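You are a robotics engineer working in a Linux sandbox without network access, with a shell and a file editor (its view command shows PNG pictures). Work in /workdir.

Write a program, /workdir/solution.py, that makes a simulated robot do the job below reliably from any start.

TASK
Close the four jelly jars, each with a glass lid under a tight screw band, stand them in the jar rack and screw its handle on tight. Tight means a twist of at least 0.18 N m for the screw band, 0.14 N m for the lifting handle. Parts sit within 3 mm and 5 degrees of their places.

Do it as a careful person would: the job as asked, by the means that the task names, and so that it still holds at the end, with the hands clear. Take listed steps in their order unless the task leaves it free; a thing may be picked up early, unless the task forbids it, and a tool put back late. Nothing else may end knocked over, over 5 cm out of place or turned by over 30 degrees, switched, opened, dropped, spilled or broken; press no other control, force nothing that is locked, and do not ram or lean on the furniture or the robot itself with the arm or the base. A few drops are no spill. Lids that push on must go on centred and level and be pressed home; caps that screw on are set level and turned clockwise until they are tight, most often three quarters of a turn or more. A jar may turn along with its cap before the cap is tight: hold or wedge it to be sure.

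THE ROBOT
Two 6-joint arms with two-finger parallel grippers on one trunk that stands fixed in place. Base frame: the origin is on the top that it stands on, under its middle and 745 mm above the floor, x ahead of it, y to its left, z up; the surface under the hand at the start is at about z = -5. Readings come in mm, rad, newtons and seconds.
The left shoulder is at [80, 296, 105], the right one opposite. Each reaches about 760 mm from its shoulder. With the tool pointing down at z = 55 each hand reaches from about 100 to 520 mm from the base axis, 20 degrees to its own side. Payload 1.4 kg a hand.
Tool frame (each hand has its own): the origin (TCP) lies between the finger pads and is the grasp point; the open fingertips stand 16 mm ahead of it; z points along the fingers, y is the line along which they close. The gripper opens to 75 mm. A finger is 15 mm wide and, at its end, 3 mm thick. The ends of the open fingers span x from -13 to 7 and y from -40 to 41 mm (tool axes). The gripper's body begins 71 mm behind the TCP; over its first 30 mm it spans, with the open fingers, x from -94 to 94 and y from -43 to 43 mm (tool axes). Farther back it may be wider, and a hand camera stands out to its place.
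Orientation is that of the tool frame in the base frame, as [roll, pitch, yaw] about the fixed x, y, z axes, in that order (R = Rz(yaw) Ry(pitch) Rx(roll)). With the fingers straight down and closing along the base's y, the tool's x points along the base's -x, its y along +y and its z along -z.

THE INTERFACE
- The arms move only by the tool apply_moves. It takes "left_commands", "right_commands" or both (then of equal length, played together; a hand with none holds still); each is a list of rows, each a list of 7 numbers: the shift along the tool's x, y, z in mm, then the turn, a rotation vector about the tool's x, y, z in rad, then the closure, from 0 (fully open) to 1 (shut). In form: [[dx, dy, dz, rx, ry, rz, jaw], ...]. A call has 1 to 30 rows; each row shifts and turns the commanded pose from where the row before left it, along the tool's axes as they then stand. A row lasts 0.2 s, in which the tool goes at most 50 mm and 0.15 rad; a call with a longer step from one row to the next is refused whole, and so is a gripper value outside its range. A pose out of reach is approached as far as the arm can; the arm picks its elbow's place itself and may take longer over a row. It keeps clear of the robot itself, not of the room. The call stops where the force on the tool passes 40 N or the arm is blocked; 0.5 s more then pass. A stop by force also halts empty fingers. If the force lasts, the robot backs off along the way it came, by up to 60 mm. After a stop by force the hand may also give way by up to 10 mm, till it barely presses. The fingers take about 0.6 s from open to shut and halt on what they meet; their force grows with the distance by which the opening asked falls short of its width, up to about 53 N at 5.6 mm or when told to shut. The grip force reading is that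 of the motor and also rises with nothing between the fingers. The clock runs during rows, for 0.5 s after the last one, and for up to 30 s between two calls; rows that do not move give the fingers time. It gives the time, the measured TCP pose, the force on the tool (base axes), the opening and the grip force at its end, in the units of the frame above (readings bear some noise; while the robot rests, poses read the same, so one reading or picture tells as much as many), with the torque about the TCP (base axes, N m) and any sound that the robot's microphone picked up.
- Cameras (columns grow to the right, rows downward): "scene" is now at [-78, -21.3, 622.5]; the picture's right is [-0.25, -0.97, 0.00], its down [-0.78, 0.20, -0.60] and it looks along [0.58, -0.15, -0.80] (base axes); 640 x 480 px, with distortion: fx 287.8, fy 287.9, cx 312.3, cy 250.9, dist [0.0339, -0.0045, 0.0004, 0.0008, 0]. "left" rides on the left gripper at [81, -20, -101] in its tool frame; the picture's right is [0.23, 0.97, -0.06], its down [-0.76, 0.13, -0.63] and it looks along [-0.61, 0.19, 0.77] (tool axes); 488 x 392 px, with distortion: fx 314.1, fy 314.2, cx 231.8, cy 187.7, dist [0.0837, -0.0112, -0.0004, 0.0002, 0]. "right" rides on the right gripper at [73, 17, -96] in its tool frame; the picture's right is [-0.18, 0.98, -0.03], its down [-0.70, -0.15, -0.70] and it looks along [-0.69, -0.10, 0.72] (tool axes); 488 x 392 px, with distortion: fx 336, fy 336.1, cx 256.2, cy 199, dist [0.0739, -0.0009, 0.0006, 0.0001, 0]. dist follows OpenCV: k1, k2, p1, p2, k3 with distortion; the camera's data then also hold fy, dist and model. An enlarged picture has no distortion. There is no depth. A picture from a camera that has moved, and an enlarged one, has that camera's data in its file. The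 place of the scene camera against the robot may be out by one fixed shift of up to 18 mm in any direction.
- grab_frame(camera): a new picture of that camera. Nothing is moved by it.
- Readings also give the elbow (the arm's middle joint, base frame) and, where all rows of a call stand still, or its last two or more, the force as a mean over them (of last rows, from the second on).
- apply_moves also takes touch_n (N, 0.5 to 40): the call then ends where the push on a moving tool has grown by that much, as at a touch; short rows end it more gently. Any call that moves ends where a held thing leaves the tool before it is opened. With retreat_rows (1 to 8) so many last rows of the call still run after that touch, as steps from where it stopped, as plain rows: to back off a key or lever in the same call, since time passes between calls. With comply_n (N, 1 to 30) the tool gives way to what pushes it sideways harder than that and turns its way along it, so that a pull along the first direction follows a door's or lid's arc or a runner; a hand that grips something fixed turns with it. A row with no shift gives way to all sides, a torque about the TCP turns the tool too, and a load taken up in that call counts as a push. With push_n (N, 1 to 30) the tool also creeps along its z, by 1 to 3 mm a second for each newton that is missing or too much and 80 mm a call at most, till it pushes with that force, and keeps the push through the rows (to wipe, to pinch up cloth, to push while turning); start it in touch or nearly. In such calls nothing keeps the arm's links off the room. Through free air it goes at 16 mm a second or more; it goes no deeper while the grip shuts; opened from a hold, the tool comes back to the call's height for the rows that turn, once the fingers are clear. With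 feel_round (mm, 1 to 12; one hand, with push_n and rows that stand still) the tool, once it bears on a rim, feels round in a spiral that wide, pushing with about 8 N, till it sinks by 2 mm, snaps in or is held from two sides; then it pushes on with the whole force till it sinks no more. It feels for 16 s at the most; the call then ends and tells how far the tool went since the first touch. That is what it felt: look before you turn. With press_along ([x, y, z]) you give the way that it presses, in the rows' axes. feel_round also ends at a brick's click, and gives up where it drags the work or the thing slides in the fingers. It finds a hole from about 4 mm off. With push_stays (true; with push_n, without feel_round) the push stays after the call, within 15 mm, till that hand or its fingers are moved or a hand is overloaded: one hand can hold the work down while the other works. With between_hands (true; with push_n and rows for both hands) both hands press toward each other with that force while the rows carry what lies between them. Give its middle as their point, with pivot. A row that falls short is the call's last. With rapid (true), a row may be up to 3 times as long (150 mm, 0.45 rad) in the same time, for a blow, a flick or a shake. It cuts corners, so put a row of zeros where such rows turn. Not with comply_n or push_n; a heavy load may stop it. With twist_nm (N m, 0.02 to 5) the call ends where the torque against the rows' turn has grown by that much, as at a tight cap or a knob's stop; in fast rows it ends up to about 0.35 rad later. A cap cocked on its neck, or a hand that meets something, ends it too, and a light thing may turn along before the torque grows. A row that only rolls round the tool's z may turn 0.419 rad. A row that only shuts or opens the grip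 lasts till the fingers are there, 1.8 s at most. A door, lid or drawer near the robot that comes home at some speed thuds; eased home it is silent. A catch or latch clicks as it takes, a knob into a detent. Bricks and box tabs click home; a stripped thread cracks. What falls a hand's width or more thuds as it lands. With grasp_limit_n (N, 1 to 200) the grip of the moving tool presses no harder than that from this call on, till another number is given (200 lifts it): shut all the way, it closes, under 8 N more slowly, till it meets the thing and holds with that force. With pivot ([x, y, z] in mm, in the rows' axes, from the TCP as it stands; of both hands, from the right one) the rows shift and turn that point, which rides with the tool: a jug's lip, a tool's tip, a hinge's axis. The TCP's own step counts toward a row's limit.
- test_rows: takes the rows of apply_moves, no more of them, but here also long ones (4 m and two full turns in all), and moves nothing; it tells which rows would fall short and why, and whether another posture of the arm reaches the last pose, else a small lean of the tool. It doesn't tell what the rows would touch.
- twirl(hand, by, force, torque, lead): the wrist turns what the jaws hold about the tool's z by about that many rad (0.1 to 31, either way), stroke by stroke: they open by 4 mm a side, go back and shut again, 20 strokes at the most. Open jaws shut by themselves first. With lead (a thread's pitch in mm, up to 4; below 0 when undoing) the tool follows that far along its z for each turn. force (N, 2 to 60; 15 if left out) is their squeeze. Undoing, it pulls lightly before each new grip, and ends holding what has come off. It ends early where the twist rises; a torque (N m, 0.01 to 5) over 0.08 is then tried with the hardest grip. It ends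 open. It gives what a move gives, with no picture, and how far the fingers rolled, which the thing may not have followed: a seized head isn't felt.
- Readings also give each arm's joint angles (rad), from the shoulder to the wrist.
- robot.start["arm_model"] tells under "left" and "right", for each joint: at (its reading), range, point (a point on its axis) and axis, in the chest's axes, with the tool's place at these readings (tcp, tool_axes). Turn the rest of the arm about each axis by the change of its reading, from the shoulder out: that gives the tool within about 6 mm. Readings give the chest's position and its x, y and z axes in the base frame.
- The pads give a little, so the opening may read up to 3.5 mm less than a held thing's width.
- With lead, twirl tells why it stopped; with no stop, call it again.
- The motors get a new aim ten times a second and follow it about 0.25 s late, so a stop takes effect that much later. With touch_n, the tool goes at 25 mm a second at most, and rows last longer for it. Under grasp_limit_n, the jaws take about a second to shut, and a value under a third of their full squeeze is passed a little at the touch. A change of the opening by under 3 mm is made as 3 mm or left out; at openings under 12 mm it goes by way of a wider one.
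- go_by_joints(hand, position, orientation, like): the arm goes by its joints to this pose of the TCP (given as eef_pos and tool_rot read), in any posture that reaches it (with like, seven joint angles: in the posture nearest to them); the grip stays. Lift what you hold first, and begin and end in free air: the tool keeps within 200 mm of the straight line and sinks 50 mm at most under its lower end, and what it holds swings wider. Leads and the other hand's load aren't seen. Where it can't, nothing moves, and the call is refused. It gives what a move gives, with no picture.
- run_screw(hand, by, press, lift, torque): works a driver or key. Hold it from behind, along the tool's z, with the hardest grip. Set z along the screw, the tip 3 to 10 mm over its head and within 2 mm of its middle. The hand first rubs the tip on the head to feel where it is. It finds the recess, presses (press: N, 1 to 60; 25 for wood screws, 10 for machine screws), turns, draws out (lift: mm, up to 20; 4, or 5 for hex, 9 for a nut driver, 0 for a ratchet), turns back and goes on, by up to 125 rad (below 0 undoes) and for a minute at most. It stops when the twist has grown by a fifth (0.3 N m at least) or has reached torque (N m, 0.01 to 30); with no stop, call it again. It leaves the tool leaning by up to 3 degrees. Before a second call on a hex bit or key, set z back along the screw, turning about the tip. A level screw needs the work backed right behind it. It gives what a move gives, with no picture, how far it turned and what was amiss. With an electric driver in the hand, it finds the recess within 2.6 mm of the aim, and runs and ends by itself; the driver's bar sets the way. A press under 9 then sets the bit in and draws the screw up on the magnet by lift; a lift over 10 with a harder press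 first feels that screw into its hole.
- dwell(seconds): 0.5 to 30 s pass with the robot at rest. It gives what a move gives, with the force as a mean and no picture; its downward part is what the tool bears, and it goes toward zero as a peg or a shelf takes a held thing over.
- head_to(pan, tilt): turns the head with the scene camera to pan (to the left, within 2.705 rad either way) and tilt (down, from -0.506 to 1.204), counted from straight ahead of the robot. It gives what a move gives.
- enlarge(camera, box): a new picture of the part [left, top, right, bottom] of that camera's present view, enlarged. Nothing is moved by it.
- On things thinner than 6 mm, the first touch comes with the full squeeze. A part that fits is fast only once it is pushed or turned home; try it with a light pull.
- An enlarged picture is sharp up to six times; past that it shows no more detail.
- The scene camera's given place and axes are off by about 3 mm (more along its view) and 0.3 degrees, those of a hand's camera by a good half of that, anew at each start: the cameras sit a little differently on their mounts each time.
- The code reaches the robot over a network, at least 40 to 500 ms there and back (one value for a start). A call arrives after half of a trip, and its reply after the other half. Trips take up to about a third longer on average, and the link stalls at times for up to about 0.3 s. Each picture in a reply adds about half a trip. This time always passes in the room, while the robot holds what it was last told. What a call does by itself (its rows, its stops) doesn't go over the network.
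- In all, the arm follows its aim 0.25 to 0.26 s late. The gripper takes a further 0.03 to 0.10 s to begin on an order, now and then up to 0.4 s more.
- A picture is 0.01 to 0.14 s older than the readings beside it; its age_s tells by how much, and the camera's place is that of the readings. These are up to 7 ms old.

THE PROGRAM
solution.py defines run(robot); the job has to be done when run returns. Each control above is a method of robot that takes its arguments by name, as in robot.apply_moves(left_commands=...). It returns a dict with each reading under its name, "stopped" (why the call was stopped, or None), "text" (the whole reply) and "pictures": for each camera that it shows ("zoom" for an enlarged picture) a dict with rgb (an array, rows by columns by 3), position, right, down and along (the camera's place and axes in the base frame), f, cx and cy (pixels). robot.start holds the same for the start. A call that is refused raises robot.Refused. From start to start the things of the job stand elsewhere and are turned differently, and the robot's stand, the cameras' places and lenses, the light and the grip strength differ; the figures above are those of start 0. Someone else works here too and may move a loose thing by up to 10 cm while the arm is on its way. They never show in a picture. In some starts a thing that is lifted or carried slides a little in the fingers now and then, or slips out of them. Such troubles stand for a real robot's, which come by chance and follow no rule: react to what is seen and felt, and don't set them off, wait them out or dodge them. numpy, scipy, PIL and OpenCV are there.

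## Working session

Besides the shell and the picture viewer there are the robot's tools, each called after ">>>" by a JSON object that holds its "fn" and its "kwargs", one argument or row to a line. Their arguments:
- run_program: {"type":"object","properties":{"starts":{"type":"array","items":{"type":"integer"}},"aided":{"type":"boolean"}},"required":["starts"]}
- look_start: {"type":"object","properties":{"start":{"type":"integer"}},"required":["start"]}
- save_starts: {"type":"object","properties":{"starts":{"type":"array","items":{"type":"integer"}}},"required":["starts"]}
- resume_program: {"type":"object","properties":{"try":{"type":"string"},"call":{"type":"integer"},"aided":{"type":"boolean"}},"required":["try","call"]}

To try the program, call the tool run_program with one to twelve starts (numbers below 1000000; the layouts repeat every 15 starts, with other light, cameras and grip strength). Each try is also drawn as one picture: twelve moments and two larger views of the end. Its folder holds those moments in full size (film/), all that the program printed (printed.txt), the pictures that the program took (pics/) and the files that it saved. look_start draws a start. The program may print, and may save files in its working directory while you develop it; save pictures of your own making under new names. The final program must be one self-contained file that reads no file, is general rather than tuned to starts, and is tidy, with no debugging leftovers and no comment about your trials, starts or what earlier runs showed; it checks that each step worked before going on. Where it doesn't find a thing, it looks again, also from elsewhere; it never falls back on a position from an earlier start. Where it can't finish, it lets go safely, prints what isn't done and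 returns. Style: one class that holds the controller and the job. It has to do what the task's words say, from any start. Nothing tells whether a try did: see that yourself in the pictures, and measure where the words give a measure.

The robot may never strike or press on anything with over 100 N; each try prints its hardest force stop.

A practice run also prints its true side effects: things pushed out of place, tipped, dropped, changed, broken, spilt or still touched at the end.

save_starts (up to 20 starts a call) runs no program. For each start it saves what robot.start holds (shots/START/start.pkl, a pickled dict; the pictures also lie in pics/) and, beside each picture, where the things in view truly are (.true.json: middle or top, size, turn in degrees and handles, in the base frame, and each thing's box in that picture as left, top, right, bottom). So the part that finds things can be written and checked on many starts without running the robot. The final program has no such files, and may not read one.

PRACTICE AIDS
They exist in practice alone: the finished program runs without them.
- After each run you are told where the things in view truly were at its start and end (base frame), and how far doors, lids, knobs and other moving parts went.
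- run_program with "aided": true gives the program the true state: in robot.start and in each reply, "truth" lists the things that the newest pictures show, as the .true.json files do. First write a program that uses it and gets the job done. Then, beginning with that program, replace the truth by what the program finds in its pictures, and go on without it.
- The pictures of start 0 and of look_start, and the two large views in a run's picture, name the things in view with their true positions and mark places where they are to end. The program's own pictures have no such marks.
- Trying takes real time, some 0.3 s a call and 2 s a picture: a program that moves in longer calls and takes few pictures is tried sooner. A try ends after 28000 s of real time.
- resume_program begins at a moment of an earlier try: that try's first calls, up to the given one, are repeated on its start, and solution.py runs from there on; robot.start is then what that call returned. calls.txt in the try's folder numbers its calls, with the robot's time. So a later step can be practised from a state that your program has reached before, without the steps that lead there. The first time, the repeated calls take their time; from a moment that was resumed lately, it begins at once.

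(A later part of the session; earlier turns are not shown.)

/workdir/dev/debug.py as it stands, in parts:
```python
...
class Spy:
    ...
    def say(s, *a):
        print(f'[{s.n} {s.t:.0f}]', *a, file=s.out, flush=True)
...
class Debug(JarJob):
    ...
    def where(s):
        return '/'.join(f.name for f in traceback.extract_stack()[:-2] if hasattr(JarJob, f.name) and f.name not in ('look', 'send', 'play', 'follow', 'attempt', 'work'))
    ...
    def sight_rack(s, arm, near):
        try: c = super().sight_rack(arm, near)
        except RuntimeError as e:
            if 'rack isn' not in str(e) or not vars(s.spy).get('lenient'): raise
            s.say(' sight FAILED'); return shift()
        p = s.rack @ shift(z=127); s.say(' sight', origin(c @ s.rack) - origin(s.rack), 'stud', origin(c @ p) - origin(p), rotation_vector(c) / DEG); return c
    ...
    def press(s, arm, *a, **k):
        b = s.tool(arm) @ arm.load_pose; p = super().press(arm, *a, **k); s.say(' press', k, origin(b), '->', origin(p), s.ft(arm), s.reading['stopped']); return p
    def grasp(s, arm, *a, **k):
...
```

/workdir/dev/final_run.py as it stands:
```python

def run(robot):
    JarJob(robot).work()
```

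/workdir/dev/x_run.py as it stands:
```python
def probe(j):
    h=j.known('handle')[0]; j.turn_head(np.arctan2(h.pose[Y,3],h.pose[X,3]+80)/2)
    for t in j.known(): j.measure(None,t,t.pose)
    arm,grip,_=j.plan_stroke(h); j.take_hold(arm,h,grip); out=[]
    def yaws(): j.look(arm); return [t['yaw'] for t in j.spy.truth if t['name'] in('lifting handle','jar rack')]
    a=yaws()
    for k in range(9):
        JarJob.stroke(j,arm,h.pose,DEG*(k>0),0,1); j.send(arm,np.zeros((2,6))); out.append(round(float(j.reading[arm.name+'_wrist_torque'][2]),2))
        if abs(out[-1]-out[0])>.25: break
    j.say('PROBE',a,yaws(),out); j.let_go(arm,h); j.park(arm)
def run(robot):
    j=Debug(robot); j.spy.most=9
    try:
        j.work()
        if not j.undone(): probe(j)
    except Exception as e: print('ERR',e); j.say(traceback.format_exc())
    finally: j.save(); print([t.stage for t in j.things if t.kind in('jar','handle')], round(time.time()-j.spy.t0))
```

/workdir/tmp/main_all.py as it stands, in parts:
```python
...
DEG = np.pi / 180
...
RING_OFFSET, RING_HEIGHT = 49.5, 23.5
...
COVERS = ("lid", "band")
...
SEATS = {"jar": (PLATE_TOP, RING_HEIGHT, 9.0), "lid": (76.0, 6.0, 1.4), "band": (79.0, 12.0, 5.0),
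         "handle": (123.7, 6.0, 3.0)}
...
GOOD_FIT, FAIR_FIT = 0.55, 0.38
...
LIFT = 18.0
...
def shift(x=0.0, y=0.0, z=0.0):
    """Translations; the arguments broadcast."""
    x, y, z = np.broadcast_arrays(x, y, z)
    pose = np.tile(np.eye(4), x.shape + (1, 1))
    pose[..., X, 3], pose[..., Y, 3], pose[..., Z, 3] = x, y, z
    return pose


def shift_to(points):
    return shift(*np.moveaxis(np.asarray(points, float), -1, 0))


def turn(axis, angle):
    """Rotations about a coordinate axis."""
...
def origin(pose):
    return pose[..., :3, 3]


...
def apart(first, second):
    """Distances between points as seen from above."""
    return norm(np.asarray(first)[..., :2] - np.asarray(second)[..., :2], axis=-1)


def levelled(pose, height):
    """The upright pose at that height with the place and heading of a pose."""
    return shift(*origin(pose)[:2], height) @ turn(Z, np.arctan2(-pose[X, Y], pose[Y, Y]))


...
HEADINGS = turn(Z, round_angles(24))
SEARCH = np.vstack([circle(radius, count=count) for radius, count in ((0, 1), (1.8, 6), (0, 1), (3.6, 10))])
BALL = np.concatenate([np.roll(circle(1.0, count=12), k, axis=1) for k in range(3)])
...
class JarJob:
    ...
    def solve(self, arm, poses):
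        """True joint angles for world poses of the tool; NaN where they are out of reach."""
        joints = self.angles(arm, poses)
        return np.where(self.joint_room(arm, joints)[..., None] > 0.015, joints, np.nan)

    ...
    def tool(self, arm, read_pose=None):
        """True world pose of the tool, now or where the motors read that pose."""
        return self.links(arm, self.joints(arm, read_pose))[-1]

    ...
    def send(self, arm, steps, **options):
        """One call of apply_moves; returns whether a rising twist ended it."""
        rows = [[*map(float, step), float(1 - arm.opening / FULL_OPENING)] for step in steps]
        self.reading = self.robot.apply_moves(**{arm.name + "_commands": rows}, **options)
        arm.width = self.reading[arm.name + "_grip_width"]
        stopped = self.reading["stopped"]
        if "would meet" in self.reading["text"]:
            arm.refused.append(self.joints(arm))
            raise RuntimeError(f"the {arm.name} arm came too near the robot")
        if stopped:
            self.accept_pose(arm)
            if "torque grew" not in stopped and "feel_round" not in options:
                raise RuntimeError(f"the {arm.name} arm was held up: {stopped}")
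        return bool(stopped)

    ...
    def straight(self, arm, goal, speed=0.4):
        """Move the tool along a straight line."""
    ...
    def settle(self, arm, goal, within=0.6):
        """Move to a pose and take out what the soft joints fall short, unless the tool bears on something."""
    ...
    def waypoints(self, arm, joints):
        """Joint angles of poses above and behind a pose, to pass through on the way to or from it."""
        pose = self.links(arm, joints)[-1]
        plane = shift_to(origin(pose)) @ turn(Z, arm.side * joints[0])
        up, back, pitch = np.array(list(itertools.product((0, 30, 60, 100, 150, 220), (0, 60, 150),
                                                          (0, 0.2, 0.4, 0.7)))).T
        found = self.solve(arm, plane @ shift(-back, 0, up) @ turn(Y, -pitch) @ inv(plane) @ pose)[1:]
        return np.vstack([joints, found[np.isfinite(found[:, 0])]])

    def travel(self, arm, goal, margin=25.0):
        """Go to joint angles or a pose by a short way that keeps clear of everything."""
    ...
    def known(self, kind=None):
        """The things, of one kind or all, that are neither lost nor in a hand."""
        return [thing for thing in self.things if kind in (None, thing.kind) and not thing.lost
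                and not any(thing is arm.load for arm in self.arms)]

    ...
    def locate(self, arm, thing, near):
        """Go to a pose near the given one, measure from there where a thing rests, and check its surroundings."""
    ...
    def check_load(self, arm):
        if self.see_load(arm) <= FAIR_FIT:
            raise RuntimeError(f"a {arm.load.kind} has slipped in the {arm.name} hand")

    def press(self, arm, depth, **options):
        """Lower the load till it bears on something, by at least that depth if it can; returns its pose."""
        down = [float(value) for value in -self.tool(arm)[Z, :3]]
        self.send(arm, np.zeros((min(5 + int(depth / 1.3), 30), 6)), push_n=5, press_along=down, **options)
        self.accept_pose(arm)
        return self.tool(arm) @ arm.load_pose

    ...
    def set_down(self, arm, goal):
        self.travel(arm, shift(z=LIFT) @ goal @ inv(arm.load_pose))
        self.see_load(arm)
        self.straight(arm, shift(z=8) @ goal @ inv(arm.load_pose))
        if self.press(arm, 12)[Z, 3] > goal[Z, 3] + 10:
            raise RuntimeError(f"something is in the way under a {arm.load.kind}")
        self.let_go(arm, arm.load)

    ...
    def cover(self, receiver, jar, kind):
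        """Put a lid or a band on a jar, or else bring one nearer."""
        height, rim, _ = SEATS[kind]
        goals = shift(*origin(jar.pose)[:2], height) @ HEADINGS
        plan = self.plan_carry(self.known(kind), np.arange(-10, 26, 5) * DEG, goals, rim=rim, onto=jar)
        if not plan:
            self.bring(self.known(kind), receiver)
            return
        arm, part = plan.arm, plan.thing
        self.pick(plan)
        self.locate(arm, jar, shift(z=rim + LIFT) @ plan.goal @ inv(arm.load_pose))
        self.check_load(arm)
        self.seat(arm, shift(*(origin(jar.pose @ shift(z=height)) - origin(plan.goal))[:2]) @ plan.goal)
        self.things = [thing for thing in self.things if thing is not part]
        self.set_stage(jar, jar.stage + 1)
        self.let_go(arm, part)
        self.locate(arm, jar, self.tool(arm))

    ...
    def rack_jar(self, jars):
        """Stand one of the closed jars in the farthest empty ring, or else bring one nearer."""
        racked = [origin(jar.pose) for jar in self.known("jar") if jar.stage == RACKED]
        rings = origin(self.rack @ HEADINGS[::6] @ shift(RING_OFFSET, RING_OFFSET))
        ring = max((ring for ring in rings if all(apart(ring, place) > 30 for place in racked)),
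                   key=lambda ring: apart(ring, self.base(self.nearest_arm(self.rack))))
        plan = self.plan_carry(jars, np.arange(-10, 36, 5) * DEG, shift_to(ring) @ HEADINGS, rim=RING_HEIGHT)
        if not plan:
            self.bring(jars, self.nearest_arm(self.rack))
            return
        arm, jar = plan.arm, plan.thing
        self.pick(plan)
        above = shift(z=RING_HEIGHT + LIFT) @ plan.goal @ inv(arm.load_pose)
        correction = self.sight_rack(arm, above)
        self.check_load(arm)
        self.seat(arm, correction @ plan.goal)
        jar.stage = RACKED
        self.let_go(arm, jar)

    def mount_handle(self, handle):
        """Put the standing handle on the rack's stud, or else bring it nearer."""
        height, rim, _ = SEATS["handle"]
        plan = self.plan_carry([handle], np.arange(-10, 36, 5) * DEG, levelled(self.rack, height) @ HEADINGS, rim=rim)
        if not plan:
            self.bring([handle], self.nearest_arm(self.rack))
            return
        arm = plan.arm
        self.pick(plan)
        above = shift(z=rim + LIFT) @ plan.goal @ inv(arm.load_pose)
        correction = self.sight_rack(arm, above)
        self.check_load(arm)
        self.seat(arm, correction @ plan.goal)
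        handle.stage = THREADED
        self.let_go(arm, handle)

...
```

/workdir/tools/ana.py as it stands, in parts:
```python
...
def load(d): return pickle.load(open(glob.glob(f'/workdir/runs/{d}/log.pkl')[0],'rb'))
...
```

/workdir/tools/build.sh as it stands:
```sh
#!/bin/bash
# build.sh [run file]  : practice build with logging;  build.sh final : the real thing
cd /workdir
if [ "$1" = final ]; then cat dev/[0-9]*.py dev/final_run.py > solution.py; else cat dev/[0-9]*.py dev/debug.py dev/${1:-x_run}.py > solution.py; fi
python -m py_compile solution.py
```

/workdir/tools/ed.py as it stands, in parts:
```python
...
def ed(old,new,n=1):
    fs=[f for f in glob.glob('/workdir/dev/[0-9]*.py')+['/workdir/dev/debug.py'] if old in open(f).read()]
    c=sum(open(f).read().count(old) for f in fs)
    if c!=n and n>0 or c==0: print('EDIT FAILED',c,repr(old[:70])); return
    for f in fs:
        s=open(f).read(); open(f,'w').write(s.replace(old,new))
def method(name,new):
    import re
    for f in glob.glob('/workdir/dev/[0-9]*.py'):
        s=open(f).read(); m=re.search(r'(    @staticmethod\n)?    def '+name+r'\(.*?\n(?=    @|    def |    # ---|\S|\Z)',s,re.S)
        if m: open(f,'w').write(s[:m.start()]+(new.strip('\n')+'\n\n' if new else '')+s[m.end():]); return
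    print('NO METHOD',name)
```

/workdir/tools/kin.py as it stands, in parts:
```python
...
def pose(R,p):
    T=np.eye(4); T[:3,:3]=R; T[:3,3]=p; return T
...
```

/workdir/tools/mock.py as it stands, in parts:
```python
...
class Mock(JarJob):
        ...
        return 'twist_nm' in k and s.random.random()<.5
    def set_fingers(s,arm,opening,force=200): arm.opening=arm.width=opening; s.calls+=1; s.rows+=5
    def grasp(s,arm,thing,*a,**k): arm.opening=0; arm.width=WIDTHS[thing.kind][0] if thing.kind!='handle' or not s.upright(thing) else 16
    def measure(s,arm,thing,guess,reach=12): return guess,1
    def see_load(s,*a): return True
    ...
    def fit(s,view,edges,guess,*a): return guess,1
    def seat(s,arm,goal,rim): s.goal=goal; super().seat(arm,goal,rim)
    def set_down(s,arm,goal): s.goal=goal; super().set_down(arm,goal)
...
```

View /workdir/tmp/m.png

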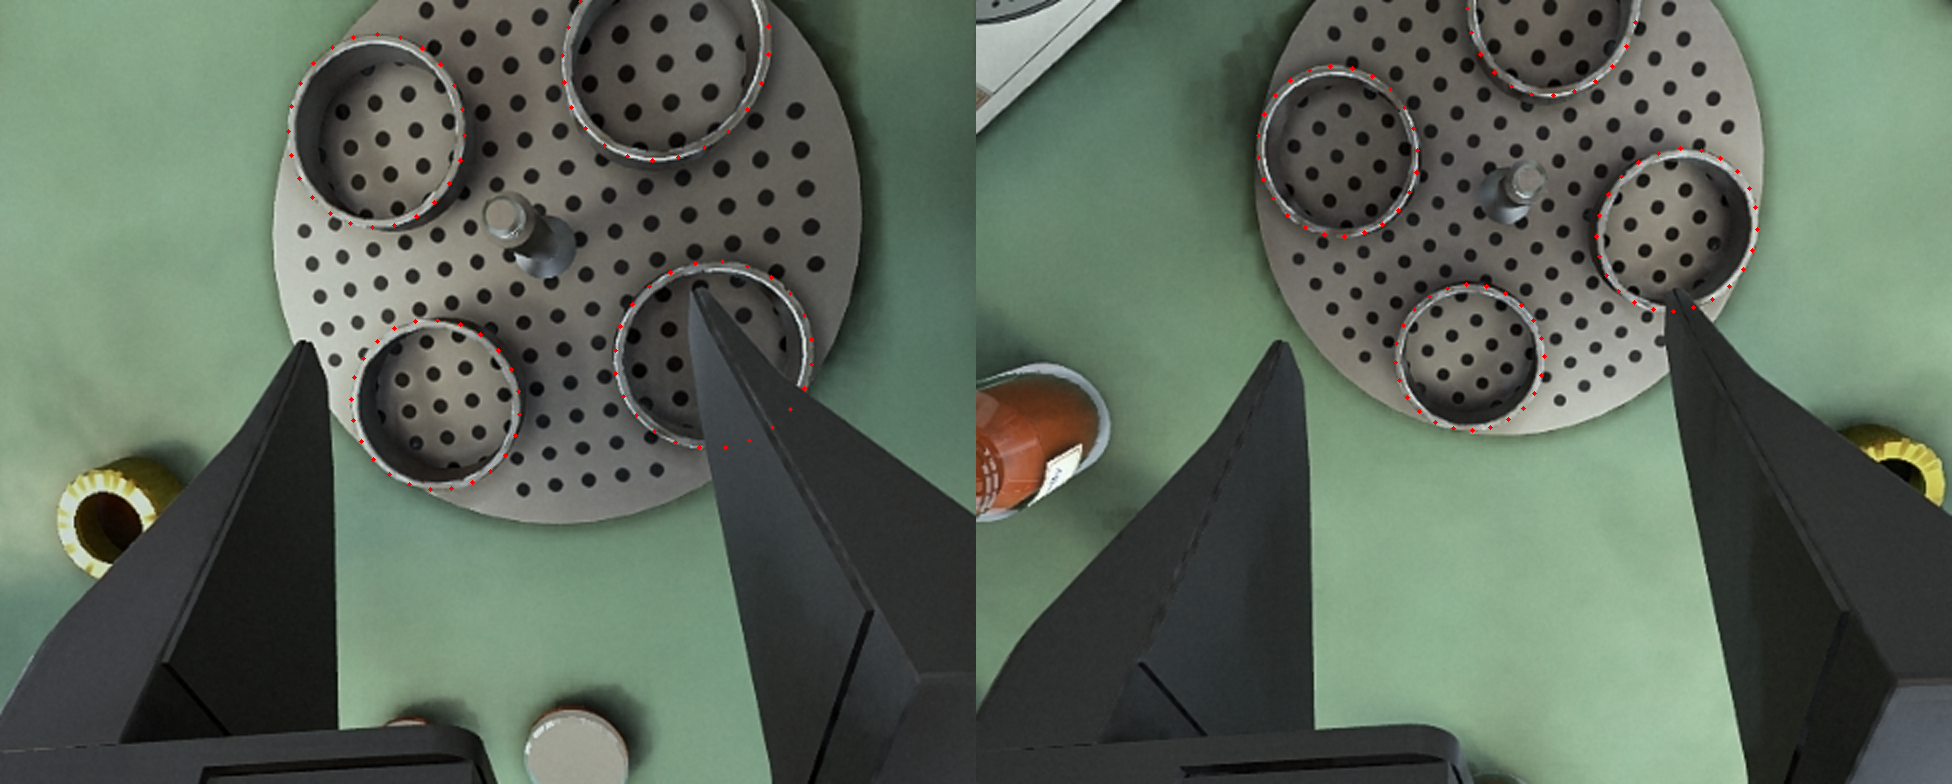

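```bash
cd /workdir/tools && cat ed.py | head -30; python - <<'E'
from ed import *
method('seat','''    def sight_jar(self, arm, jar, near):
        """Go to a pose near the given one and measure from there how a jar's place differs from the noted one."""
        noted = origin(jar.pose)
        self.locate(arm, jar, near)
        jar.pose = levelled(jar.pose @ shift(z=jar.height), jar.pose[Z, 3])
        return shift(*(origin(jar.pose) - noted)[:2])

    def seat(self, arm, goal, jar=None):
        """Lower the load into its place on a jar or else on the rack; while it lands on a rim, try again close by."""
        (_, rim, slack), heights = SEATS[arm.load.kind], []
        for offset in SEARCH:
            if jar or not heights:
                near = shift(z=rim + LIFT) @ goal @ inv(arm.load_pose)
                goal = (self.sight_jar(arm, jar, near) if jar else self.sight_rack(arm, near)) @ goal
                self.check_load(arm)
                above = shift(z=rim + 6) @ goal
                self.travel(arm, above @ inv(arm.load_pose), margin=10)
            self.settle(arm, shift_to(offset) @ above @ inv(arm.load_pose))
            heights.append(self.press(arm, rim + 6)[Z, 3])
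            level = self.see_load(arm) > GOOD_FIT and (self.tool(arm) @ arm.load_pose)[Z, Z] > np.cos(8 * DEG)
            if level and heights[-1] < max(goal[Z, 3] + slack, np.median(heights) - 0.55 * rim):
                return
            self.straight(arm, shift(z=above[Z, 3] - heights[-1]) @ self.tool(arm), 0.25)
            if not level:
                break
        raise RuntimeError(f"a {arm.load.kind} doesn't go down into its place")
''')
ed('''        self.locate(arm, jar, shift(z=rim + LIFT) @ plan.goal @ inv(arm.load_pose))
        self.check_load(arm)
        self.seat(arm, shift(*(origin(jar.pose @ shift(z=height)) - origin(plan.goal))[:2]) @ plan.goal)
''','''        self.seat(arm, plan.goal, jar)
''')
ed('''        above = shift(z=RING_HEIGHT + LIFT) @ plan.goal @ inv(arm.load_pose)
        correction = self.sight_rack(arm, above)
        self.check_load(arm)
        self.seat(arm, correction @ plan.goal)
''','''        self.seat(arm, plan.goal)
''')
ed('''        above = shift(z=rim + LIFT) @ plan.goal @ inv(arm.load_pose)
        correction = self.sight_rack(arm, above)
        self.check_load(arm)
        self.seat(arm, correction @ plan.goal)
''','''        self.seat(arm, plan.goal)
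''')
ed('((0, 1), (1.8, 6), (0, 1), (3.6, 10))','((0, 2), (1.8, 6), (0, 1), (3.6, 10))')
ed('''        found = self.solve(arm, plane @ shift(-back, 0, up) @ turn(Y, -pitch) @ inv(plane) @ pose)[1:]
''','''        poses = plane @ shift(-back, 0, up) @ turn(Y, -pitch) @ inv(plane) @ pose
        found = self.solve(arm, np.concatenate([poses[1:], pose @ shift(z=[-40, -80])]))
''')
ed('''            if "torque grew" not in stopped and "feel_round" not in options:''','''            if "torque grew" not in stopped:''')
ed('def press(self, arm, depth, **options):','def press(self, arm, depth):')
ed('push_n=5, press_along=down, **options)','push_n=5, press_along=down)')
ed('> goal[Z, 3] + 10:','> goal[Z, 3] + 12:')
E
cd /workdir; python - <<'E'
s=open('dev/debug.py').read()
s=s.replace('''        b = s.tool(arm) @ arm.load_pose; p = super().press''','''        if 'seat' in s.where() and arm.load.kind in COVERS and vars(s.spy).get('hover'):
            jar = min(s.known('jar'), key=lambda t: apart(origin(t.pose), origin(s.tool(arm)))); q, sc = s.measure(arm, jar, jar.pose, 6); T = s.tool(arm)
            s.say(' hover', arm.load.kind, 'load-jar tool xy: noted', (origin(T @ arm.load_pose) - origin(jar.pose))[:2] @ T[:2, :2], 'seen', (origin(T @ arm.load_pose) - origin(q @ shift(z=80)))[:2] @ T[:2, :2], f'{sc:.2f}')
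        b = s.tool(arm) @ arm.load_pose; p = super().press''')
open('dev/debug.py','w').write(s)
s=open('dev/x_run.py').read().replace('j.spy.most=9','j.spy.most=9; j.spy.hover=1')
open('dev/x_run.py','w').write(s)
s=open('tools/mock.py').read()
s=s.replace("def seat(s,arm,goal,rim): s.goal=goal; super().seat(arm,goal,rim)","def seat(s,arm,goal,jar=None): s.goal=goal; super().seat(arm,goal,jar)")
s=s.replace("arm.opening=arm.width=opening; s.calls+=1","arm.opening=opening; arm.width=opening or 55; s.calls+=1")
open('tools/mock.py','w').write(s)
E
tools/build.sh x_run && cd tools && timeout 560 python mock.py '[4,10]'
```

```text
import glob
def ed(old,new,n=1):
    fs=[f for f in glob.glob('/workdir/dev/[0-9]*.py')+['/workdir/dev/debug.py'] if old in open(f).read()]
    c=sum(open(f).read().count(old) for f in fs)
    if c!=n and n>0 or c==0: print('EDIT FAILED',c,repr(old[:70])); return
    for f in fs:
        s=open(f).read(); open(f,'w').write(s.replace(old,new))
def method(name,new):
    import re
    for f in glob.glob('/workdir/dev/[0-9]*.py'):
        s=open(f).read(); m=re.search(r'(    @staticmethod\n)?    def '+name+r'\(.*?\n(?=    @|    def |    # ---|\S|\Z)',s,re.S)
        if m: open(f,'w').write(s[:m.start()]+(new.strip('\n')+'\n\n' if new else '')+s[m.end():]); return
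    print('NO METHOD',name)
4 Rl0:0 Rb5:0 M[152 -19  52]31 Rj>15:6 Lj>5:10 Rl5:0 Rb5:0 M[250 -16  57]28 Lj>5:10 Rl5:0 Rb5:0 M[246   1  76]17 Rl20:1 Rb0:0 M[366 -99  75]17 Lh>55:15 Rj5:0 Rj5:0 Rj0:0 Rj5:0 Rh15:1 rS70/30 rS90/30 | sim 845s cpu 24s jar z/tilt [211.   0.]
10 Ll0:0 Lb0:0 M[328 225  63]19 Ll20:2 Lb5:0 M[349 244  82]19 Ll10:2 Lb10:3 M[319 163  67]16 Lj>15:8 Ll25:2 Lb0:2 M[316 119  56]23 Lh>99:16 Lh>55:9 Lj0:0 Lj0:0 Lj0:0 Lj10:1 Lh15:1 lS70/15 lS70/20 lS90/20 lS90/20 | sim 877s cpu 22s jar z/tilt [189.   0.]
```

```bash
cd /workdir/tools && python - <<'E'
from ed import *
method('sight_jar','''    def aim(self, arm, goal, jar):
        """Measure the load, and the jar or else the rack that it goes on; returns the corrected goal."""
        near = shift(z=SEATS[arm.load.kind][1] + LIFT) @ goal @ inv(arm.load_pose)
        if jar:
            self.locate(arm, jar, near)
            correction = shift(*(origin(jar.pose @ shift(z=jar.height)) - origin(goal))[:2])
        else:
            correction = self.sight_rack(arm, near)
        self.check_load(arm)
        return correction @ goal
''')
ed('''                near = shift(z=rim + LIFT) @ goal @ inv(arm.load_pose)
                goal = (self.sight_jar(arm, jar, near) if jar else self.sight_rack(arm, near)) @ goal
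                self.check_load(arm)
''','''                goal = self.aim(arm, goal, jar)
''')
E
cd /workdir; tools/build.sh x_run
```

```text
(no output)
```

>>> {"fn": "run_program", "kwargs": {
  "starts": [49,55,56,57,58,59,62,65,67,69],
  "aided": true
}}

```text
start 49: the program ran to its end; ended at 1552 s after 837 calls; force stops 0; side effects: none; picture: runs/027_start49/film.png
truly, at the start (base frame, mm): jar rack middle [352.0, -196.0, 64.0], turned 81.0 degrees; quince jelly jar middle [167.0, 6.0, 40.0], turned 95.0 degrees; quince jelly jar middle [255.0, 80.0, 40.0], turned -70.0 degrees; glass lid middle [405.0, -698.0, 6.0], turned 39.0 degrees; quince jelly jar middle [194.0, 138.0, 40.0], turned 60.0 degrees; glass lid middle [197.0, -525.0, 6.0], turned -144.0 degrees; quince jelly jar middle [379.0, 42.0, 40.0], turned -95.0 degrees; screw band middle [267.0, -675.0, 9.0], turned -45.0 degrees; screw band middle [423.0, -416.0, 9.0], turned -167.0 degrees; screw band middle [171.0, -607.0, 9.0], turned -3.0 degrees; lifting handle middle [313.0, 178.0, 9.0], turned -77.0 degrees; water bath pot middle [634.0, 276.0, 90.0], turned -112.0 degrees; leaflet middle [671.0, -186.0, 131.0], turned -82.0 degrees; copper preserving pan middle [682.0, -627.0, 52.0], turned -54.0 degrees
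truly, at the end (base frame, mm): jar rack middle [352.0, -196.0, 64.0], turned 81.0 degrees; quince jelly jar middle [162.0, -22.0, 40.0], turned 113.0 degrees; glass lid middle [165.0, -137.0, 82.0], turned 93.0 degrees; quince jelly jar middle [164.0, -135.0, 40.0], turned -115.0 degrees; glass lid middle [164.0, -23.0, 82.0], turned -54.0 degrees; screw band middle [166.0, -140.0, 87.0], turned 118.0 degrees; screw band middle [162.0, -22.0, 82.0], turned -15.0 degrees; lifting handle middle [313.0, 178.0, 9.0], turned -77.0 degrees
[352] a pose is out of the right arm's reach
[417] a jar or something near it isn't where it was
[492] a band is nowhere to be seen
[559] a band is nowhere to be seen
[632] a band is nowhere to be seen
[699] a band is nowhere to be seen
[764] a band is nowhere to be seen
[834] a band is nowhere to be seen
Not done: 2 jar(s) not closed tight, 4 jar(s) not in the rack, 1 handle not screwed on tight.
[4, 4, 0, 0, 0] 1985

start 55: the program ran to its end; ended at 1922 s after 1218 calls; force stops 0; side effects: none; picture: runs/027_start55/film.png
truly, at the start (base frame, mm): jar rack middle [286.0, 326.0, 60.0], turned -118.0 degrees; quince jelly jar middle [152.0, 477.0, 36.0], turned 168.0 degrees; glass lid middle [327.0, -150.0, 2.0], turned -37.0 degrees; quince jelly jar middle [304.0, 588.0, 36.0], turned -77.0 degrees; glass lid middle [279.0, -194.0, 2.0], turned -170.0 degrees; glass lid middle [381.0, -82.0, 2.0], turned -146.0 degrees; glass lid middle [273.0, 67.0, 2.0], turned -25.0 degrees; screw band middle [82.0, 107.0, 5.0], turned -106.0 degrees; screw band middle [470.0, 69.0, 5.0], turned -57.0 degrees; screw band middle [462.0, 224.0, 5.0], turned -20.0 degrees; screw band middle [386.0, 99.0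, 5.0], turned -85.0 degrees; lifting handle middle [186.0, 632.0, 6.0], turned 0.0 degrees; copper preserving pan middle [565.0, -167.0, 48.0], turned -52.0 degrees; leaflet middle [632.0, 255.0, 128.0], turned -86.0 degrees
truly, at the end (base frame, mm): jar rack middle [286.0, 326.0, 60.0], turned -118.0 degrees; quince jelly jar middle [186.0, 494.0, 36.0], turned -128.0 degrees; glass lid middle [214.0, 101.0, 78.0], turned 169.0 degrees; quince jelly jar middle [306.0, 588.0, 36.0], turned -77.0 degrees; glass lid middle [307.0, 587.0, 78.0], turned -81.0 degrees; quince jelly jar middle [214.0, 101.0, 36.0], turned 98.0 degrees; glass lid middle [381.0, -82.0, 2.0], turned -146.0 degrees; quince jelly jar middle [415.0, 624.0, 36.0], turned -33.0 degrees; glass lid middle [185.0, 495.0, 78.0], turned 142.0 degrees; screw band middle [214.0, 101.0, 81.0], turned -159.0 degrees; screw band middle [311.0, 582.0, 86.0], turned -11.0 degrees; screw band middle [462.0, 224.0, 5.0], turned -20.0 degrees; screw band middle [186.0, 494.0, 78.0], turned -118.0 degrees; lifting handle middle [186.0, 632.0, 6.0], turned 0.0 degrees
[422] a lid doesn't go down into its place
[794] a lid doesn't go down into its place
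[879] a jar or something near it isn't where it was
[938] a band is nowhere to be seen
[985] the right arm came too near the robot
[1041] a band is nowhere to be seen
[1102] a band is nowhere to be seen
[1160] a band is nowhere to be seen
[1215] a band is nowhere to be seen
Not done: 2 jar(s) not closed tight, 4 jar(s) not in the rack, 1 handle not screwed on tight.
[1, 4, 0, 4, 0] 2624

start 56: the program ran to its end; ended at 1184 s after 562 calls; force stops 0; side effects: none; picture: runs/027_start56/film.png
truly, at the start (base frame, mm): jar rack middle [277.0, -229.0, 63.0], turned -101.0 degrees; quince jelly jar middle [71.0, -105.0, 38.0], turned -102.0 degrees; glass lid middle [453.0, -466.0, 5.0], turned -166.0 degrees; quince jelly jar middle [149.0, -41.0, 38.0], turned 3.0 degrees; quince jelly jar middle [330.0, -51.0, 38.0], turned -33.0 degrees; glass lid middle [264.0, -605.0, 5.0], turned -177.0 degrees; quince jelly jar middle [390.0, 80.0, 38.0], turned 51.0 degrees; glass lid middle [352.0, -415.0, 5.0], turned -57.0 degrees; screw band middle [48.0, -647.0, 8.0], turned -65.0 degrees; screw band middle [148.0, -657.0, 8.0], turned 161.0 degrees; screw band middle [86.0, -529.0, 8.0], turned 20.0 degrees; screw band middle [201.0, -544.0, 8.0], turned -166.0 degrees; lifting handle middle [368.0, 171.0, 8.0], turned -7.0 degrees; leaflet middle [603.0, -146.0, 130.0], turned -85.0 degrees; water bath pot middle [544.0, 261.0, 89.0], turned -93.0 degrees; copper preserving pan middle [504.0, -689.0, 51.0], turned -110.0 degrees
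truly, at the end (base frame, mm): jar rack middle [277.0, -229.0, 63.0], turned -101.0 degrees; quince jelly jar middle [71.0, -105.0, 38.0], turned -102.0 degrees; quince jelly jar middle [179.0, 6.0, 38.0], turned 31.0 degrees; glass lid middle [326.0, -48.0, 81.0], turned -33.0 degrees; quince jelly jar middle [325.0, -49.0, 38.0], turned -36.0 degrees; quince jelly jar middle [390.0, 80.0, 38.0], turned 51.0 degrees; glass lid middle [178.0, 6.0, 81.0], turned 47.0 degrees; screw band middle [474.0, -162.0, 8.0], turned -140.0 degrees; screw band middle [466.0, -21.0, 8.0], turned -117.0 degrees; screw band middle [331.0, -45.0, 89.0], turned 153.0 degrees; screw band middle [179.0, 6.0, 81.0], turned -169.0 degrees; lifting handle middle [368.0, 171.0, 8.0], turned -7.0 degrees
[94] the right hand missed a lid
[257] a jar or something near it isn't where it was
[300] a jar or something near it isn't where it was
[344] a jar or something near it isn't where it was
[399] a band is nowhere to be seen
[447] a band is nowhere to be seen
[505] a band is nowhere to be seen
[559] a band is nowhere to be seen
Not done: 3 jar(s) not closed tight, 4 jar(s) not in the rack, 1 handle not screwed on tight.
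[4, 0, 0, 1, 0] 1483

start 57: the program ran to its end; ended at 1173 s after 638 calls; force stops 0; side effects: none; picture: runs/027_start57/film.png
truly, at the start (base frame, mm): jar rack middle [385.0, 250.0, 56.0], turned -104.0 degrees; quince jelly jar middle [140.0, 425.0, 31.0], turned 40.0 degrees; glass lid middle [398.0, 83.0, -2.0], turned -91.0 degrees; quince jelly jar middle [467.0, 599.0, 31.0], turned 115.0 degrees; glass lid middle [195.0, 93.0, -2.0], turned -153.0 degrees; quince jelly jar middle [226.0, 493.0, 31.0], turned 91.0 degrees; glass lid middle [147.0, 234.0, -2.0], turned 34.0 degrees; quince jelly jar middle [535.0, 483.0, 31.0], turned 63.0 degrees; glass lid middle [294.0, -222.0, -2.0], turned 56.0 degrees; screw band middle [364.0, -51.0, 1.0], turned -98.0 degrees; screw band middle [161.0, -34.0, 1.0], turned 173.0 degrees; screw band middle [325.0, 71.0, 1.0], turned 144.0 degrees; screw band middle [391.0, 16.0, 1.0], turned -87.0 degrees; lifting handle middle [512.0, 405.0, 1.0], turned -21.0 degrees; copper preserving pan middle [599.0, -252.0, 43.0], turned -101.0 degrees; leaflet middle [697.0, 270.0, 123.0], turned -88.0 degrees
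truly, at the end (base frame, mm): jar rack middle [385.0, 250.0, 56.0], turned -104.0 degrees; quince jelly jar middle [174.0, 613.0, 31.0], turned -20.0 degrees; glass lid middle [225.0, 492.0, 74.0], turned 45.0 degrees; quince jelly jar middle [467.0, 599.0, 31.0], turned 115.0 degrees; glass lid middle [204.0, 100.0, 74.0], turned 19.0 degrees; quince jelly jar middle [226.0, 493.0, 31.0], turned 91.0 degrees; glass lid middle [147.0, 234.0, -2.0], turned 34.0 degrees; quince jelly jar middle [203.0, 100.0, 31.0], turned 166.0 degrees; glass lid middle [294.0, -222.0, -2.0], turned 56.0 degrees; screw band middle [364.0, -51.0, 1.0], turned -98.0 degrees; screw band middle [224.0, 489.0, 79.0], turned 169.0 degrees; screw band middle [203.0, 100.0, 76.0], turned -17.0 degrees; screw band middle [391.0, 16.0, 1.0], turned -87.0 degrees; lifting handle middle [512.0, 405.0, 1.0], turned -21.0 degrees
[189] a band's thread hasn't caught
[343] a jar or something near it isn't where it was
[401] a band is nowhere to be seen
[449] there is no free way for the right arm
[493] a band is nowhere to be seen
[543] a band is nowhere to be seen
[588] a band is nowhere to be seen
[635] a band is nowhere to be seen
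Not done: 3 jar(s) not closed tight, 4 jar(s) not in the rack, 1 handle not screwed on tight.
[0, 4, 1, 0, 0] 1454

start 58: the program ran to its end; ended at 1398 s after 610 calls; force stops 0; side effects: none; picture: runs/027_start58/film.png
truly, at the start (base frame, mm): jar rack middle [257.0, -298.0, 60.0], turned -108.0 degrees; quince jelly jar middle [43.0, -103.0, 36.0], turned -60.0 degrees; glass lid middle [179.0, -521.0, 2.0], turned 114.0 degrees; quince jelly jar middle [147.0, -15.0, 36.0], turned -103.0 degrees; glass lid middle [249.0, -646.0, 2.0], turned 172.0 degrees; quince jelly jar middle [395.0, -103.0, 36.0], turned -120.0 degrees; glass lid middle [135.0, -641.0, 2.0], turned -89.0 degrees; quince jelly jar middle [366.0, 84.0, 36.0], turned 54.0 degrees; glass lid middle [162.0, -815.0, 2.0], turned 64.0 degrees; screw band middle [36.0, -587.0, 5.0], turned -122.0 degrees; screw band middle [80.0, -530.0, 5.0], turned -110.0 degrees; screw band middle [427.0, -523.0, 5.0], turned 111.0 degrees; screw band middle [257.0, -532.0, 5.0], turned 121.0 degrees; lifting handle middle [279.0, -3.0, 5.0], turned 2.0 degrees; leaflet middle [591.0, -415.0, 127.0], turned -96.0 degrees; water bath pot middle [554.0, 195.0, 86.0], turned -81.0 degrees
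truly, at the end (base frame, mm): jar rack middle [257.0, -298.0, 60.0], turned -108.0 degrees; quince jelly jar middle [178.0, 10.0, 36.0], turned 45.0 degrees; glass lid middle [179.0, 11.0, 78.0], turned -108.0 degrees; quince jelly jar middle [178.0, -107.0, 36.0], turned -47.0 degrees; glass lid middle [179.0, -108.0, 78.0], turned -59.0 degrees; quince jelly jar middle [395.0, -103.0, 36.0], turned -120.0 degrees; quince jelly jar middle [302.0, -499.0, 36.0], turned 8.0 degrees; screw band middle [107.0, 29.0, 5.0], turned 37.0 degrees; screw band middle [180.0, 22.0, 85.0], turned 35.0 degrees; screw band middle [178.0, -107.0, 78.0], turned 111.0 degrees; lifting handle middle [279.0, -3.0, 5.0], turned 2.0 degrees
[206] the right arm came too near the robot
[291] a jar or something near it isn't where it was
[338] a jar or something near it isn't where it was
[397] a band is nowhere to be seen
[448] a band is nowhere to be seen
[500] a band is nowhere to be seen
[547] a band is nowhere to be seen
[607] a band is nowhere to be seen
Not done: 3 jar(s) not closed tight, 4 jar(s) not in the rack, 1 handle not screwed on tight.
[4, 1, 0, 0, 0] 1657

start 59: the program ran to its end; ended at 2175 s after 1124 calls; force stops 0; side effects: none; picture: runs/027_start59/film.png
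truly, at the start (base frame, mm): jar rack middle [290.0, 73.0, 62.0], turned -72.0 degrees; quince jelly jar middle [151.0, 363.0, 37.0], turned -78.0 degrees; glass lid middle [200.0, -179.0, 4.0], turned -89.0 degrees; quince jelly jar middle [263.0, 400.0, 37.0], turned -17.0 degrees; glass lid middle [324.0, -104.0, 4.0], turned 97.0 degrees; quince jelly jar middle [295.0, 252.0, 37.0], turned 81.0 degrees; glass lid middle [137.0, -153.0, 4.0], turned 62.0 degrees; quince jelly jar middle [423.0, 372.0, 37.0], turned 8.0 degrees; glass lid middle [244.0, -82.0, 4.0], turned 174.0 degrees; screw band middle [445.0, -404.0, 7.0], turned 107.0 degrees; screw band middle [146.0, -240.0, 7.0], turned 157.0 degrees; screw band middle [405.0, -97.0, 7.0], turned -3.0 degrees; screw band middle [423.0, -251.0, 7.0], turned -156.0 degrees; lifting handle middle [329.0, 544.0, 7.0], turned -138.0 degrees; copper preserving pan middle [682.0, -361.0, 49.0], turned -65.0 degrees; water bath pot middle [591.0, 569.0, 87.0], turned -95.0 degrees
truly, at the end (base frame, mm): jar rack middle [290.0, 72.0, 62.0], turned -72.0 degrees; quince jelly jar middle [258.0, 10.0, 43.0], turned -158.0 degrees; glass lid middle [353.0, 41.0, 85.0], turned 138.0 degrees; quince jelly jar middle [320.0, 134.0, 43.0], turned 58.0 degrees; glass lid middle [259.0, 9.0, 86.0], turned 100.0 degrees; quince jelly jar middle [227.0, 105.0, 43.0], turned 157.0 degrees; glass lid middle [320.0, 136.0, 85.0], turned -123.0 degrees; quince jelly jar middle [352.0, 41.0, 43.0], turned -140.0 degrees; glass lid middle [228.0, 107.0, 85.0], turned -26.0 degrees; screw band middle [352.0, 41.0, 85.0], turned -123.0 degrees; screw band middle [320.0, 134.0, 85.0], turned -151.0 degrees; screw band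 middle [227.0, 105.0, 85.0], turned -127.0 degrees; screw band middle [258.0, 10.0, 86.0], turned 120.0 degrees; lifting handle middle [290.0, 72.0, 137.0], turned 54.0 degrees
[634] a lid doesn't go down into its place
Four jars closed and racked, handle tight.
[5, 5, 5, 5, 4] 3741

start 62: the program ran to its end; ended at 1995 s after 970 calls; force stops 0; side effects: none; picture: runs/027_start62/film.png
truly, at the start (base frame, mm): jar rack middle [353.0, 291.0, 56.0], turned -13.0 degrees; quince jelly jar middle [196.0, 411.0, 31.0], turned 171.0 degrees; glass lid middle [441.0, 16.0, -2.0], turned 31.0 degrees; quince jelly jar middle [288.0, 495.0, 31.0], turned -114.0 degrees; glass lid middle [495.0, 95.0, -2.0], turned 96.0 degrees; quince jelly jar middle [579.0, 391.0, 31.0], turned -140.0 degrees; glass lid middle [319.0, -151.0, -2.0], turned 110.0 degrees; quince jelly jar middle [582.0, 579.0, 31.0], turned -50.0 degrees; glass lid middle [373.0, -42.0, -2.0], turned -37.0 degrees; screw band middle [165.0, -164.0, 1.0], turned 33.0 degrees; screw band middle [299.0, 19.0, 1.0], turned 146.0 degrees; screw band middle [227.0, -102.0, 1.0], turned 102.0 degrees; screw band middle [102.0, 171.0, 1.0], turned 86.0 degrees; lifting handle middle [380.0, 548.0, 1.0], turned 25.0 degrees; copper preserving pan middle [508.0, -213.0, 43.0], turned -158.0 degrees
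truly, at the end (base frame, mm): jar rack middle [354.0, 290.0, 56.0], turned -14.0 degrees; quince jelly jar middle [413.0, 326.0, 37.0], turned -147.0 degrees; glass lid middle [315.0, 350.0, 80.0], turned -124.0 degrees; quince jelly jar middle [391.0, 230.0, 37.0], turned -129.0 degrees; glass lid middle [414.0, 327.0, 80.0], turned -64.0 degrees; quince jelly jar middle [293.0, 254.0, 37.0], turned -156.0 degrees; glass lid middle [294.0, 255.0, 80.0], turned 89.0 degrees; quince jelly jar middle [317.0, 350.0, 37.0], turned 80.0 degrees; glass lid middle [392.0, 230.0, 80.0], turned -79.0 degrees; screw band middle [293.0, 254.0, 80.0], turned -78.0 degrees; screw band middle [413.0, 326.0, 80.0], turned 93.0 degrees; screw band middle [317.0, 350.0, 80.0], turned 153.0 degrees; screw band middle [391.0, 230.0, 80.0], turned -43.0 degrees; lifting handle middle [354.0, 290.0, 131.0], turned 98.0 degrees
[108] the left hand missed a lid
[136] a jar or something near it isn't where it was
[683] a jar doesn't go down into its place
Four jars closed and racked, handle tight.
[5, 5, 5, 5, 4] 3451

start 65: the program ran to its end; ended at 1259 s after 518 calls; force stops 0; side effects: none; picture: runs/027_start65/film.png
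truly, at the start (base frame, mm): jar rack middle [308.0, -217.0, 64.0], turned -109.0 degrees; quince jelly jar middle [230.0, 172.0, 40.0], turned -112.0 degrees; glass lid middle [238.0, -403.0, 6.0], turned -46.0 degrees; quince jelly jar middle [255.0, -37.0, 40.0], turned -77.0 degrees; glass lid middle [326.0, -506.0, 6.0], turned -53.0 degrees; quince jelly jar middle [114.0, -51.0, 40.0], turned 103.0 degrees; glass lid middle [268.0, -721.0, 6.0], turned 59.0 degrees; quince jelly jar middle [366.0, 136.0, 40.0], turned 3.0 degrees; glass lid middle [463.0, -482.0, 6.0], turned -74.0 degrees; screw band middle [550.0, -449.0, 9.0], turned 169.0 degrees; screw band middle [356.0, -423.0, 9.0], turned 163.0 degrees; screw band middle [118.0, -432.0, 9.0], turned -27.0 degrees; screw band middle [383.0, -658.0, 9.0], turned 161.0 degrees; lifting handle middle [444.0, -119.0, 10.0], turned -81.0 degrees; water bath pot middle [586.0, 244.0, 90.0], turned -92.0 degrees
truly, at the end (base frame, mm): jar rack middle [308.0, -217.0, 64.0], turned -109.0 degrees; quince jelly jar middle [230.0, 172.0, 40.0], turned -112.0 degrees; quince jelly jar middle [255.0, -37.0, 40.0], turned -77.0 degrees; quince jelly jar middle [114.0, -51.0, 40.0], turned 103.0 degrees; quince jelly jar middle [366.0, 136.0, 40.0], turned 3.0 degrees; lifting handle middle [444.0, -119.0, 10.0], turned -81.0 degrees
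[127] a handle is nowhere to be seen
[192] a handle is nowhere to be seen
[256] a handle is nowhere to be seen
[326] a handle is nowhere to be seen
[390] a handle is nowhere to be seen
[451] a handle is nowhere to be seen
[515] a handle is nowhere to be seen
Not done: 4 jar(s) not closed tight, 4 jar(s) not in the rack, 1 handle not screwed on tight.
[0, 0, 0, 0, 0] 1249

start 67: the program ran to its end; ended at 968 s after 440 calls; force stops 0; side effects: none; picture: runs/027_start67/film.png
truly, at the start (base frame, mm): jar rack middle [350.0, 220.0, 60.0], turned -85.0 degrees; quince jelly jar middle [335.0, 652.0, 36.0], turned -151.0 degrees; glass lid middle [342.0, -238.0, 2.0], turned -24.0 degrees; quince jelly jar middle [198.0, 418.0, 36.0], turned -9.0 degrees; glass lid middle [363.0, 68.0, 2.0], turned 120.0 degrees; quince jelly jar middle [552.0, 522.0, 36.0], turned -138.0 degrees; glass lid middle [428.0, -33.0, 2.0], turned -74.0 degrees; quince jelly jar middle [481.0, 450.0, 36.0], turned -107.0 degrees; glass lid middle [183.0, 159.0, 2.0], turned -33.0 degrees; screw band middle [147.0, 67.0, 5.0], turned 51.0 degrees; screw band middle [277.0, -103.0, 5.0], turned -7.0 degrees; screw band middle [460.0, 56.0, 5.0], turned -6.0 degrees; screw band middle [91.0, -74.0, 5.0], turned 57.0 degrees; lifting handle middle [284.0, 442.0, 5.0], turned -95.0 degrees; copper preserving pan middle [558.0, -220.0, 48.0], turned -111.0 degrees
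truly, at the end (base frame, mm): jar rack middle [350.0, 220.0, 60.0], turned -85.0 degrees; quince jelly jar middle [335.0, 652.0, 36.0], turned -151.0 degrees; glass lid middle [342.0, -238.0, 2.0], turned -24.0 degrees; quince jelly jar middle [198.0, 418.0, 36.0], turned -9.0 degrees; glass lid middle [363.0, 68.0, 2.0], turned 120.0 degrees; quince jelly jar middle [552.0, 522.0, 36.0], turned -138.0 degrees; glass lid middle [428.0, -33.0, 2.0], turned -74.0 degrees; quince jelly jar middle [481.0, 450.0, 36.0], turned -107.0 degrees; glass lid middle [183.0, 159.0, 2.0], turned -33.0 degrees; screw band middle [147.0, 67.0, 5.0], turned 51.0 degrees; screw band middle [277.0, -103.0, 5.0], turned -7.0 degrees; screw band middle [460.0, 56.0, 5.0], turned -6.0 degrees; screw band middle [91.0, -74.0, 5.0], turned 57.0 degrees; lifting handle middle [284.0, 442.0, 5.0], turned -95.0 degrees
[116] a jar is nowhere to be seen
[170] a jar is nowhere to be seen
[220] a jar is nowhere to be seen
[272] a jar is nowhere to be seen
[332] a jar is nowhere to be seen
[388] a jar is nowhere to be seen
[437] a jar is nowhere to be seen
Not done: 4 jar(s) not closed tight, 4 jar(s) not in the rack, 1 handle not screwed on tight.
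[0, 0, 0, 0, 0] 964

start 69: the program ran to its end; ended at 2878 s after 2371 calls; force stops 0; side effects: jr band2 is still touched; picture: runs/027_start69/film.png
truly, at the start (base frame, mm): jar rack middle [259.0, -221.0, 64.0], turned -101.0 degrees; quince jelly jar middle [151.0, 129.0, 39.0], turned -8.0 degrees; quince jelly jar middle [133.0, -25.0, 39.0], turned 144.0 degrees; glass lid middle [203.0, -765.0, 6.0], turned 74.0 degrees; quince jelly jar middle [268.0, 43.0, 39.0], turned 140.0 degrees; glass lid middle [211.0, -410.0, 6.0], turned 133.0 degrees; quince jelly jar middle [416.0, 39.0, 39.0], turned -150.0 degrees; glass lid middle [410.0, -465.0, 6.0], turned 62.0 degrees; screw band middle [17.0, -450.0, 9.0], turned 119.0 degrees; screw band middle [47.0, -584.0, 9.0], turned 141.0 degrees; screw band middle [281.0, -763.0, 9.0], turned 145.0 degrees; screw band middle [320.0, -425.0, 9.0], turned 1.0 degrees; lifting handle middle [443.0, -91.0, 9.0], turned 30.0 degrees; leaflet middle [591.0, -276.0, 131.0], turned -98.0 degrees; water bath pot middle [589.0, 162.0, 89.0], turned -77.0 degrees
truly, at the end (base frame, mm): jar rack middle [220.0, -268.0, 64.0], turned -101.0 degrees; quince jelly jar middle [209.0, -610.0, 39.0], turned -63.0 degrees; glass lid middle [295.0, -41.0, 82.0], turned -68.0 degrees; quince jelly jar middle [179.0, -38.0, 39.0], turned -164.0 degrees; glass lid middle [208.0, -609.0, 82.0], turned 52.0 degrees; quince jelly jar middle [297.0, -41.0, 39.0], turned -38.0 degrees; glass lid middle [179.0, -39.0, 82.0], turned -78.0 degrees; quince jelly jar middle [182.0, -515.0, 39.0], turned 91.0 degrees; glass lid middle [182.0, -516.0, 82.0], turned 19.0 degrees; screw band middle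 [209.0, -610.0, 82.0], turned 17.0 degrees; screw band middle [179.0, -38.0, 82.0], turned 175.0 degrees; screw band middle [182.0, -516.0, 102.0], turned 167.0 degrees; screw band middle [297.0, -41.0, 82.0], turned 84.0 degrees; lifting handle middle [443.0, -91.0, 9.0], turned 30.0 degrees; copper preserving pan middle [494.0, -796.0, 51.0], turned -106.0 degrees
[39] the left camera doesn't find the rack in its place
[375] a lid doesn't go down into its place
[640] a lid doesn't go down into its place
[1007] a lid doesn't go down into its place
[1385] a lid doesn't go down into its place
[1932] a lid doesn't go down into its place
[1978] a jar or something near it isn't where it was
[2241] a lid doesn't go down into its place
[2325] a jar or something near it isn't where it was
[2371] a band doesn't go down into its place
ERR 'enough'
[4, 4, 4, 1, 0] 4848
```

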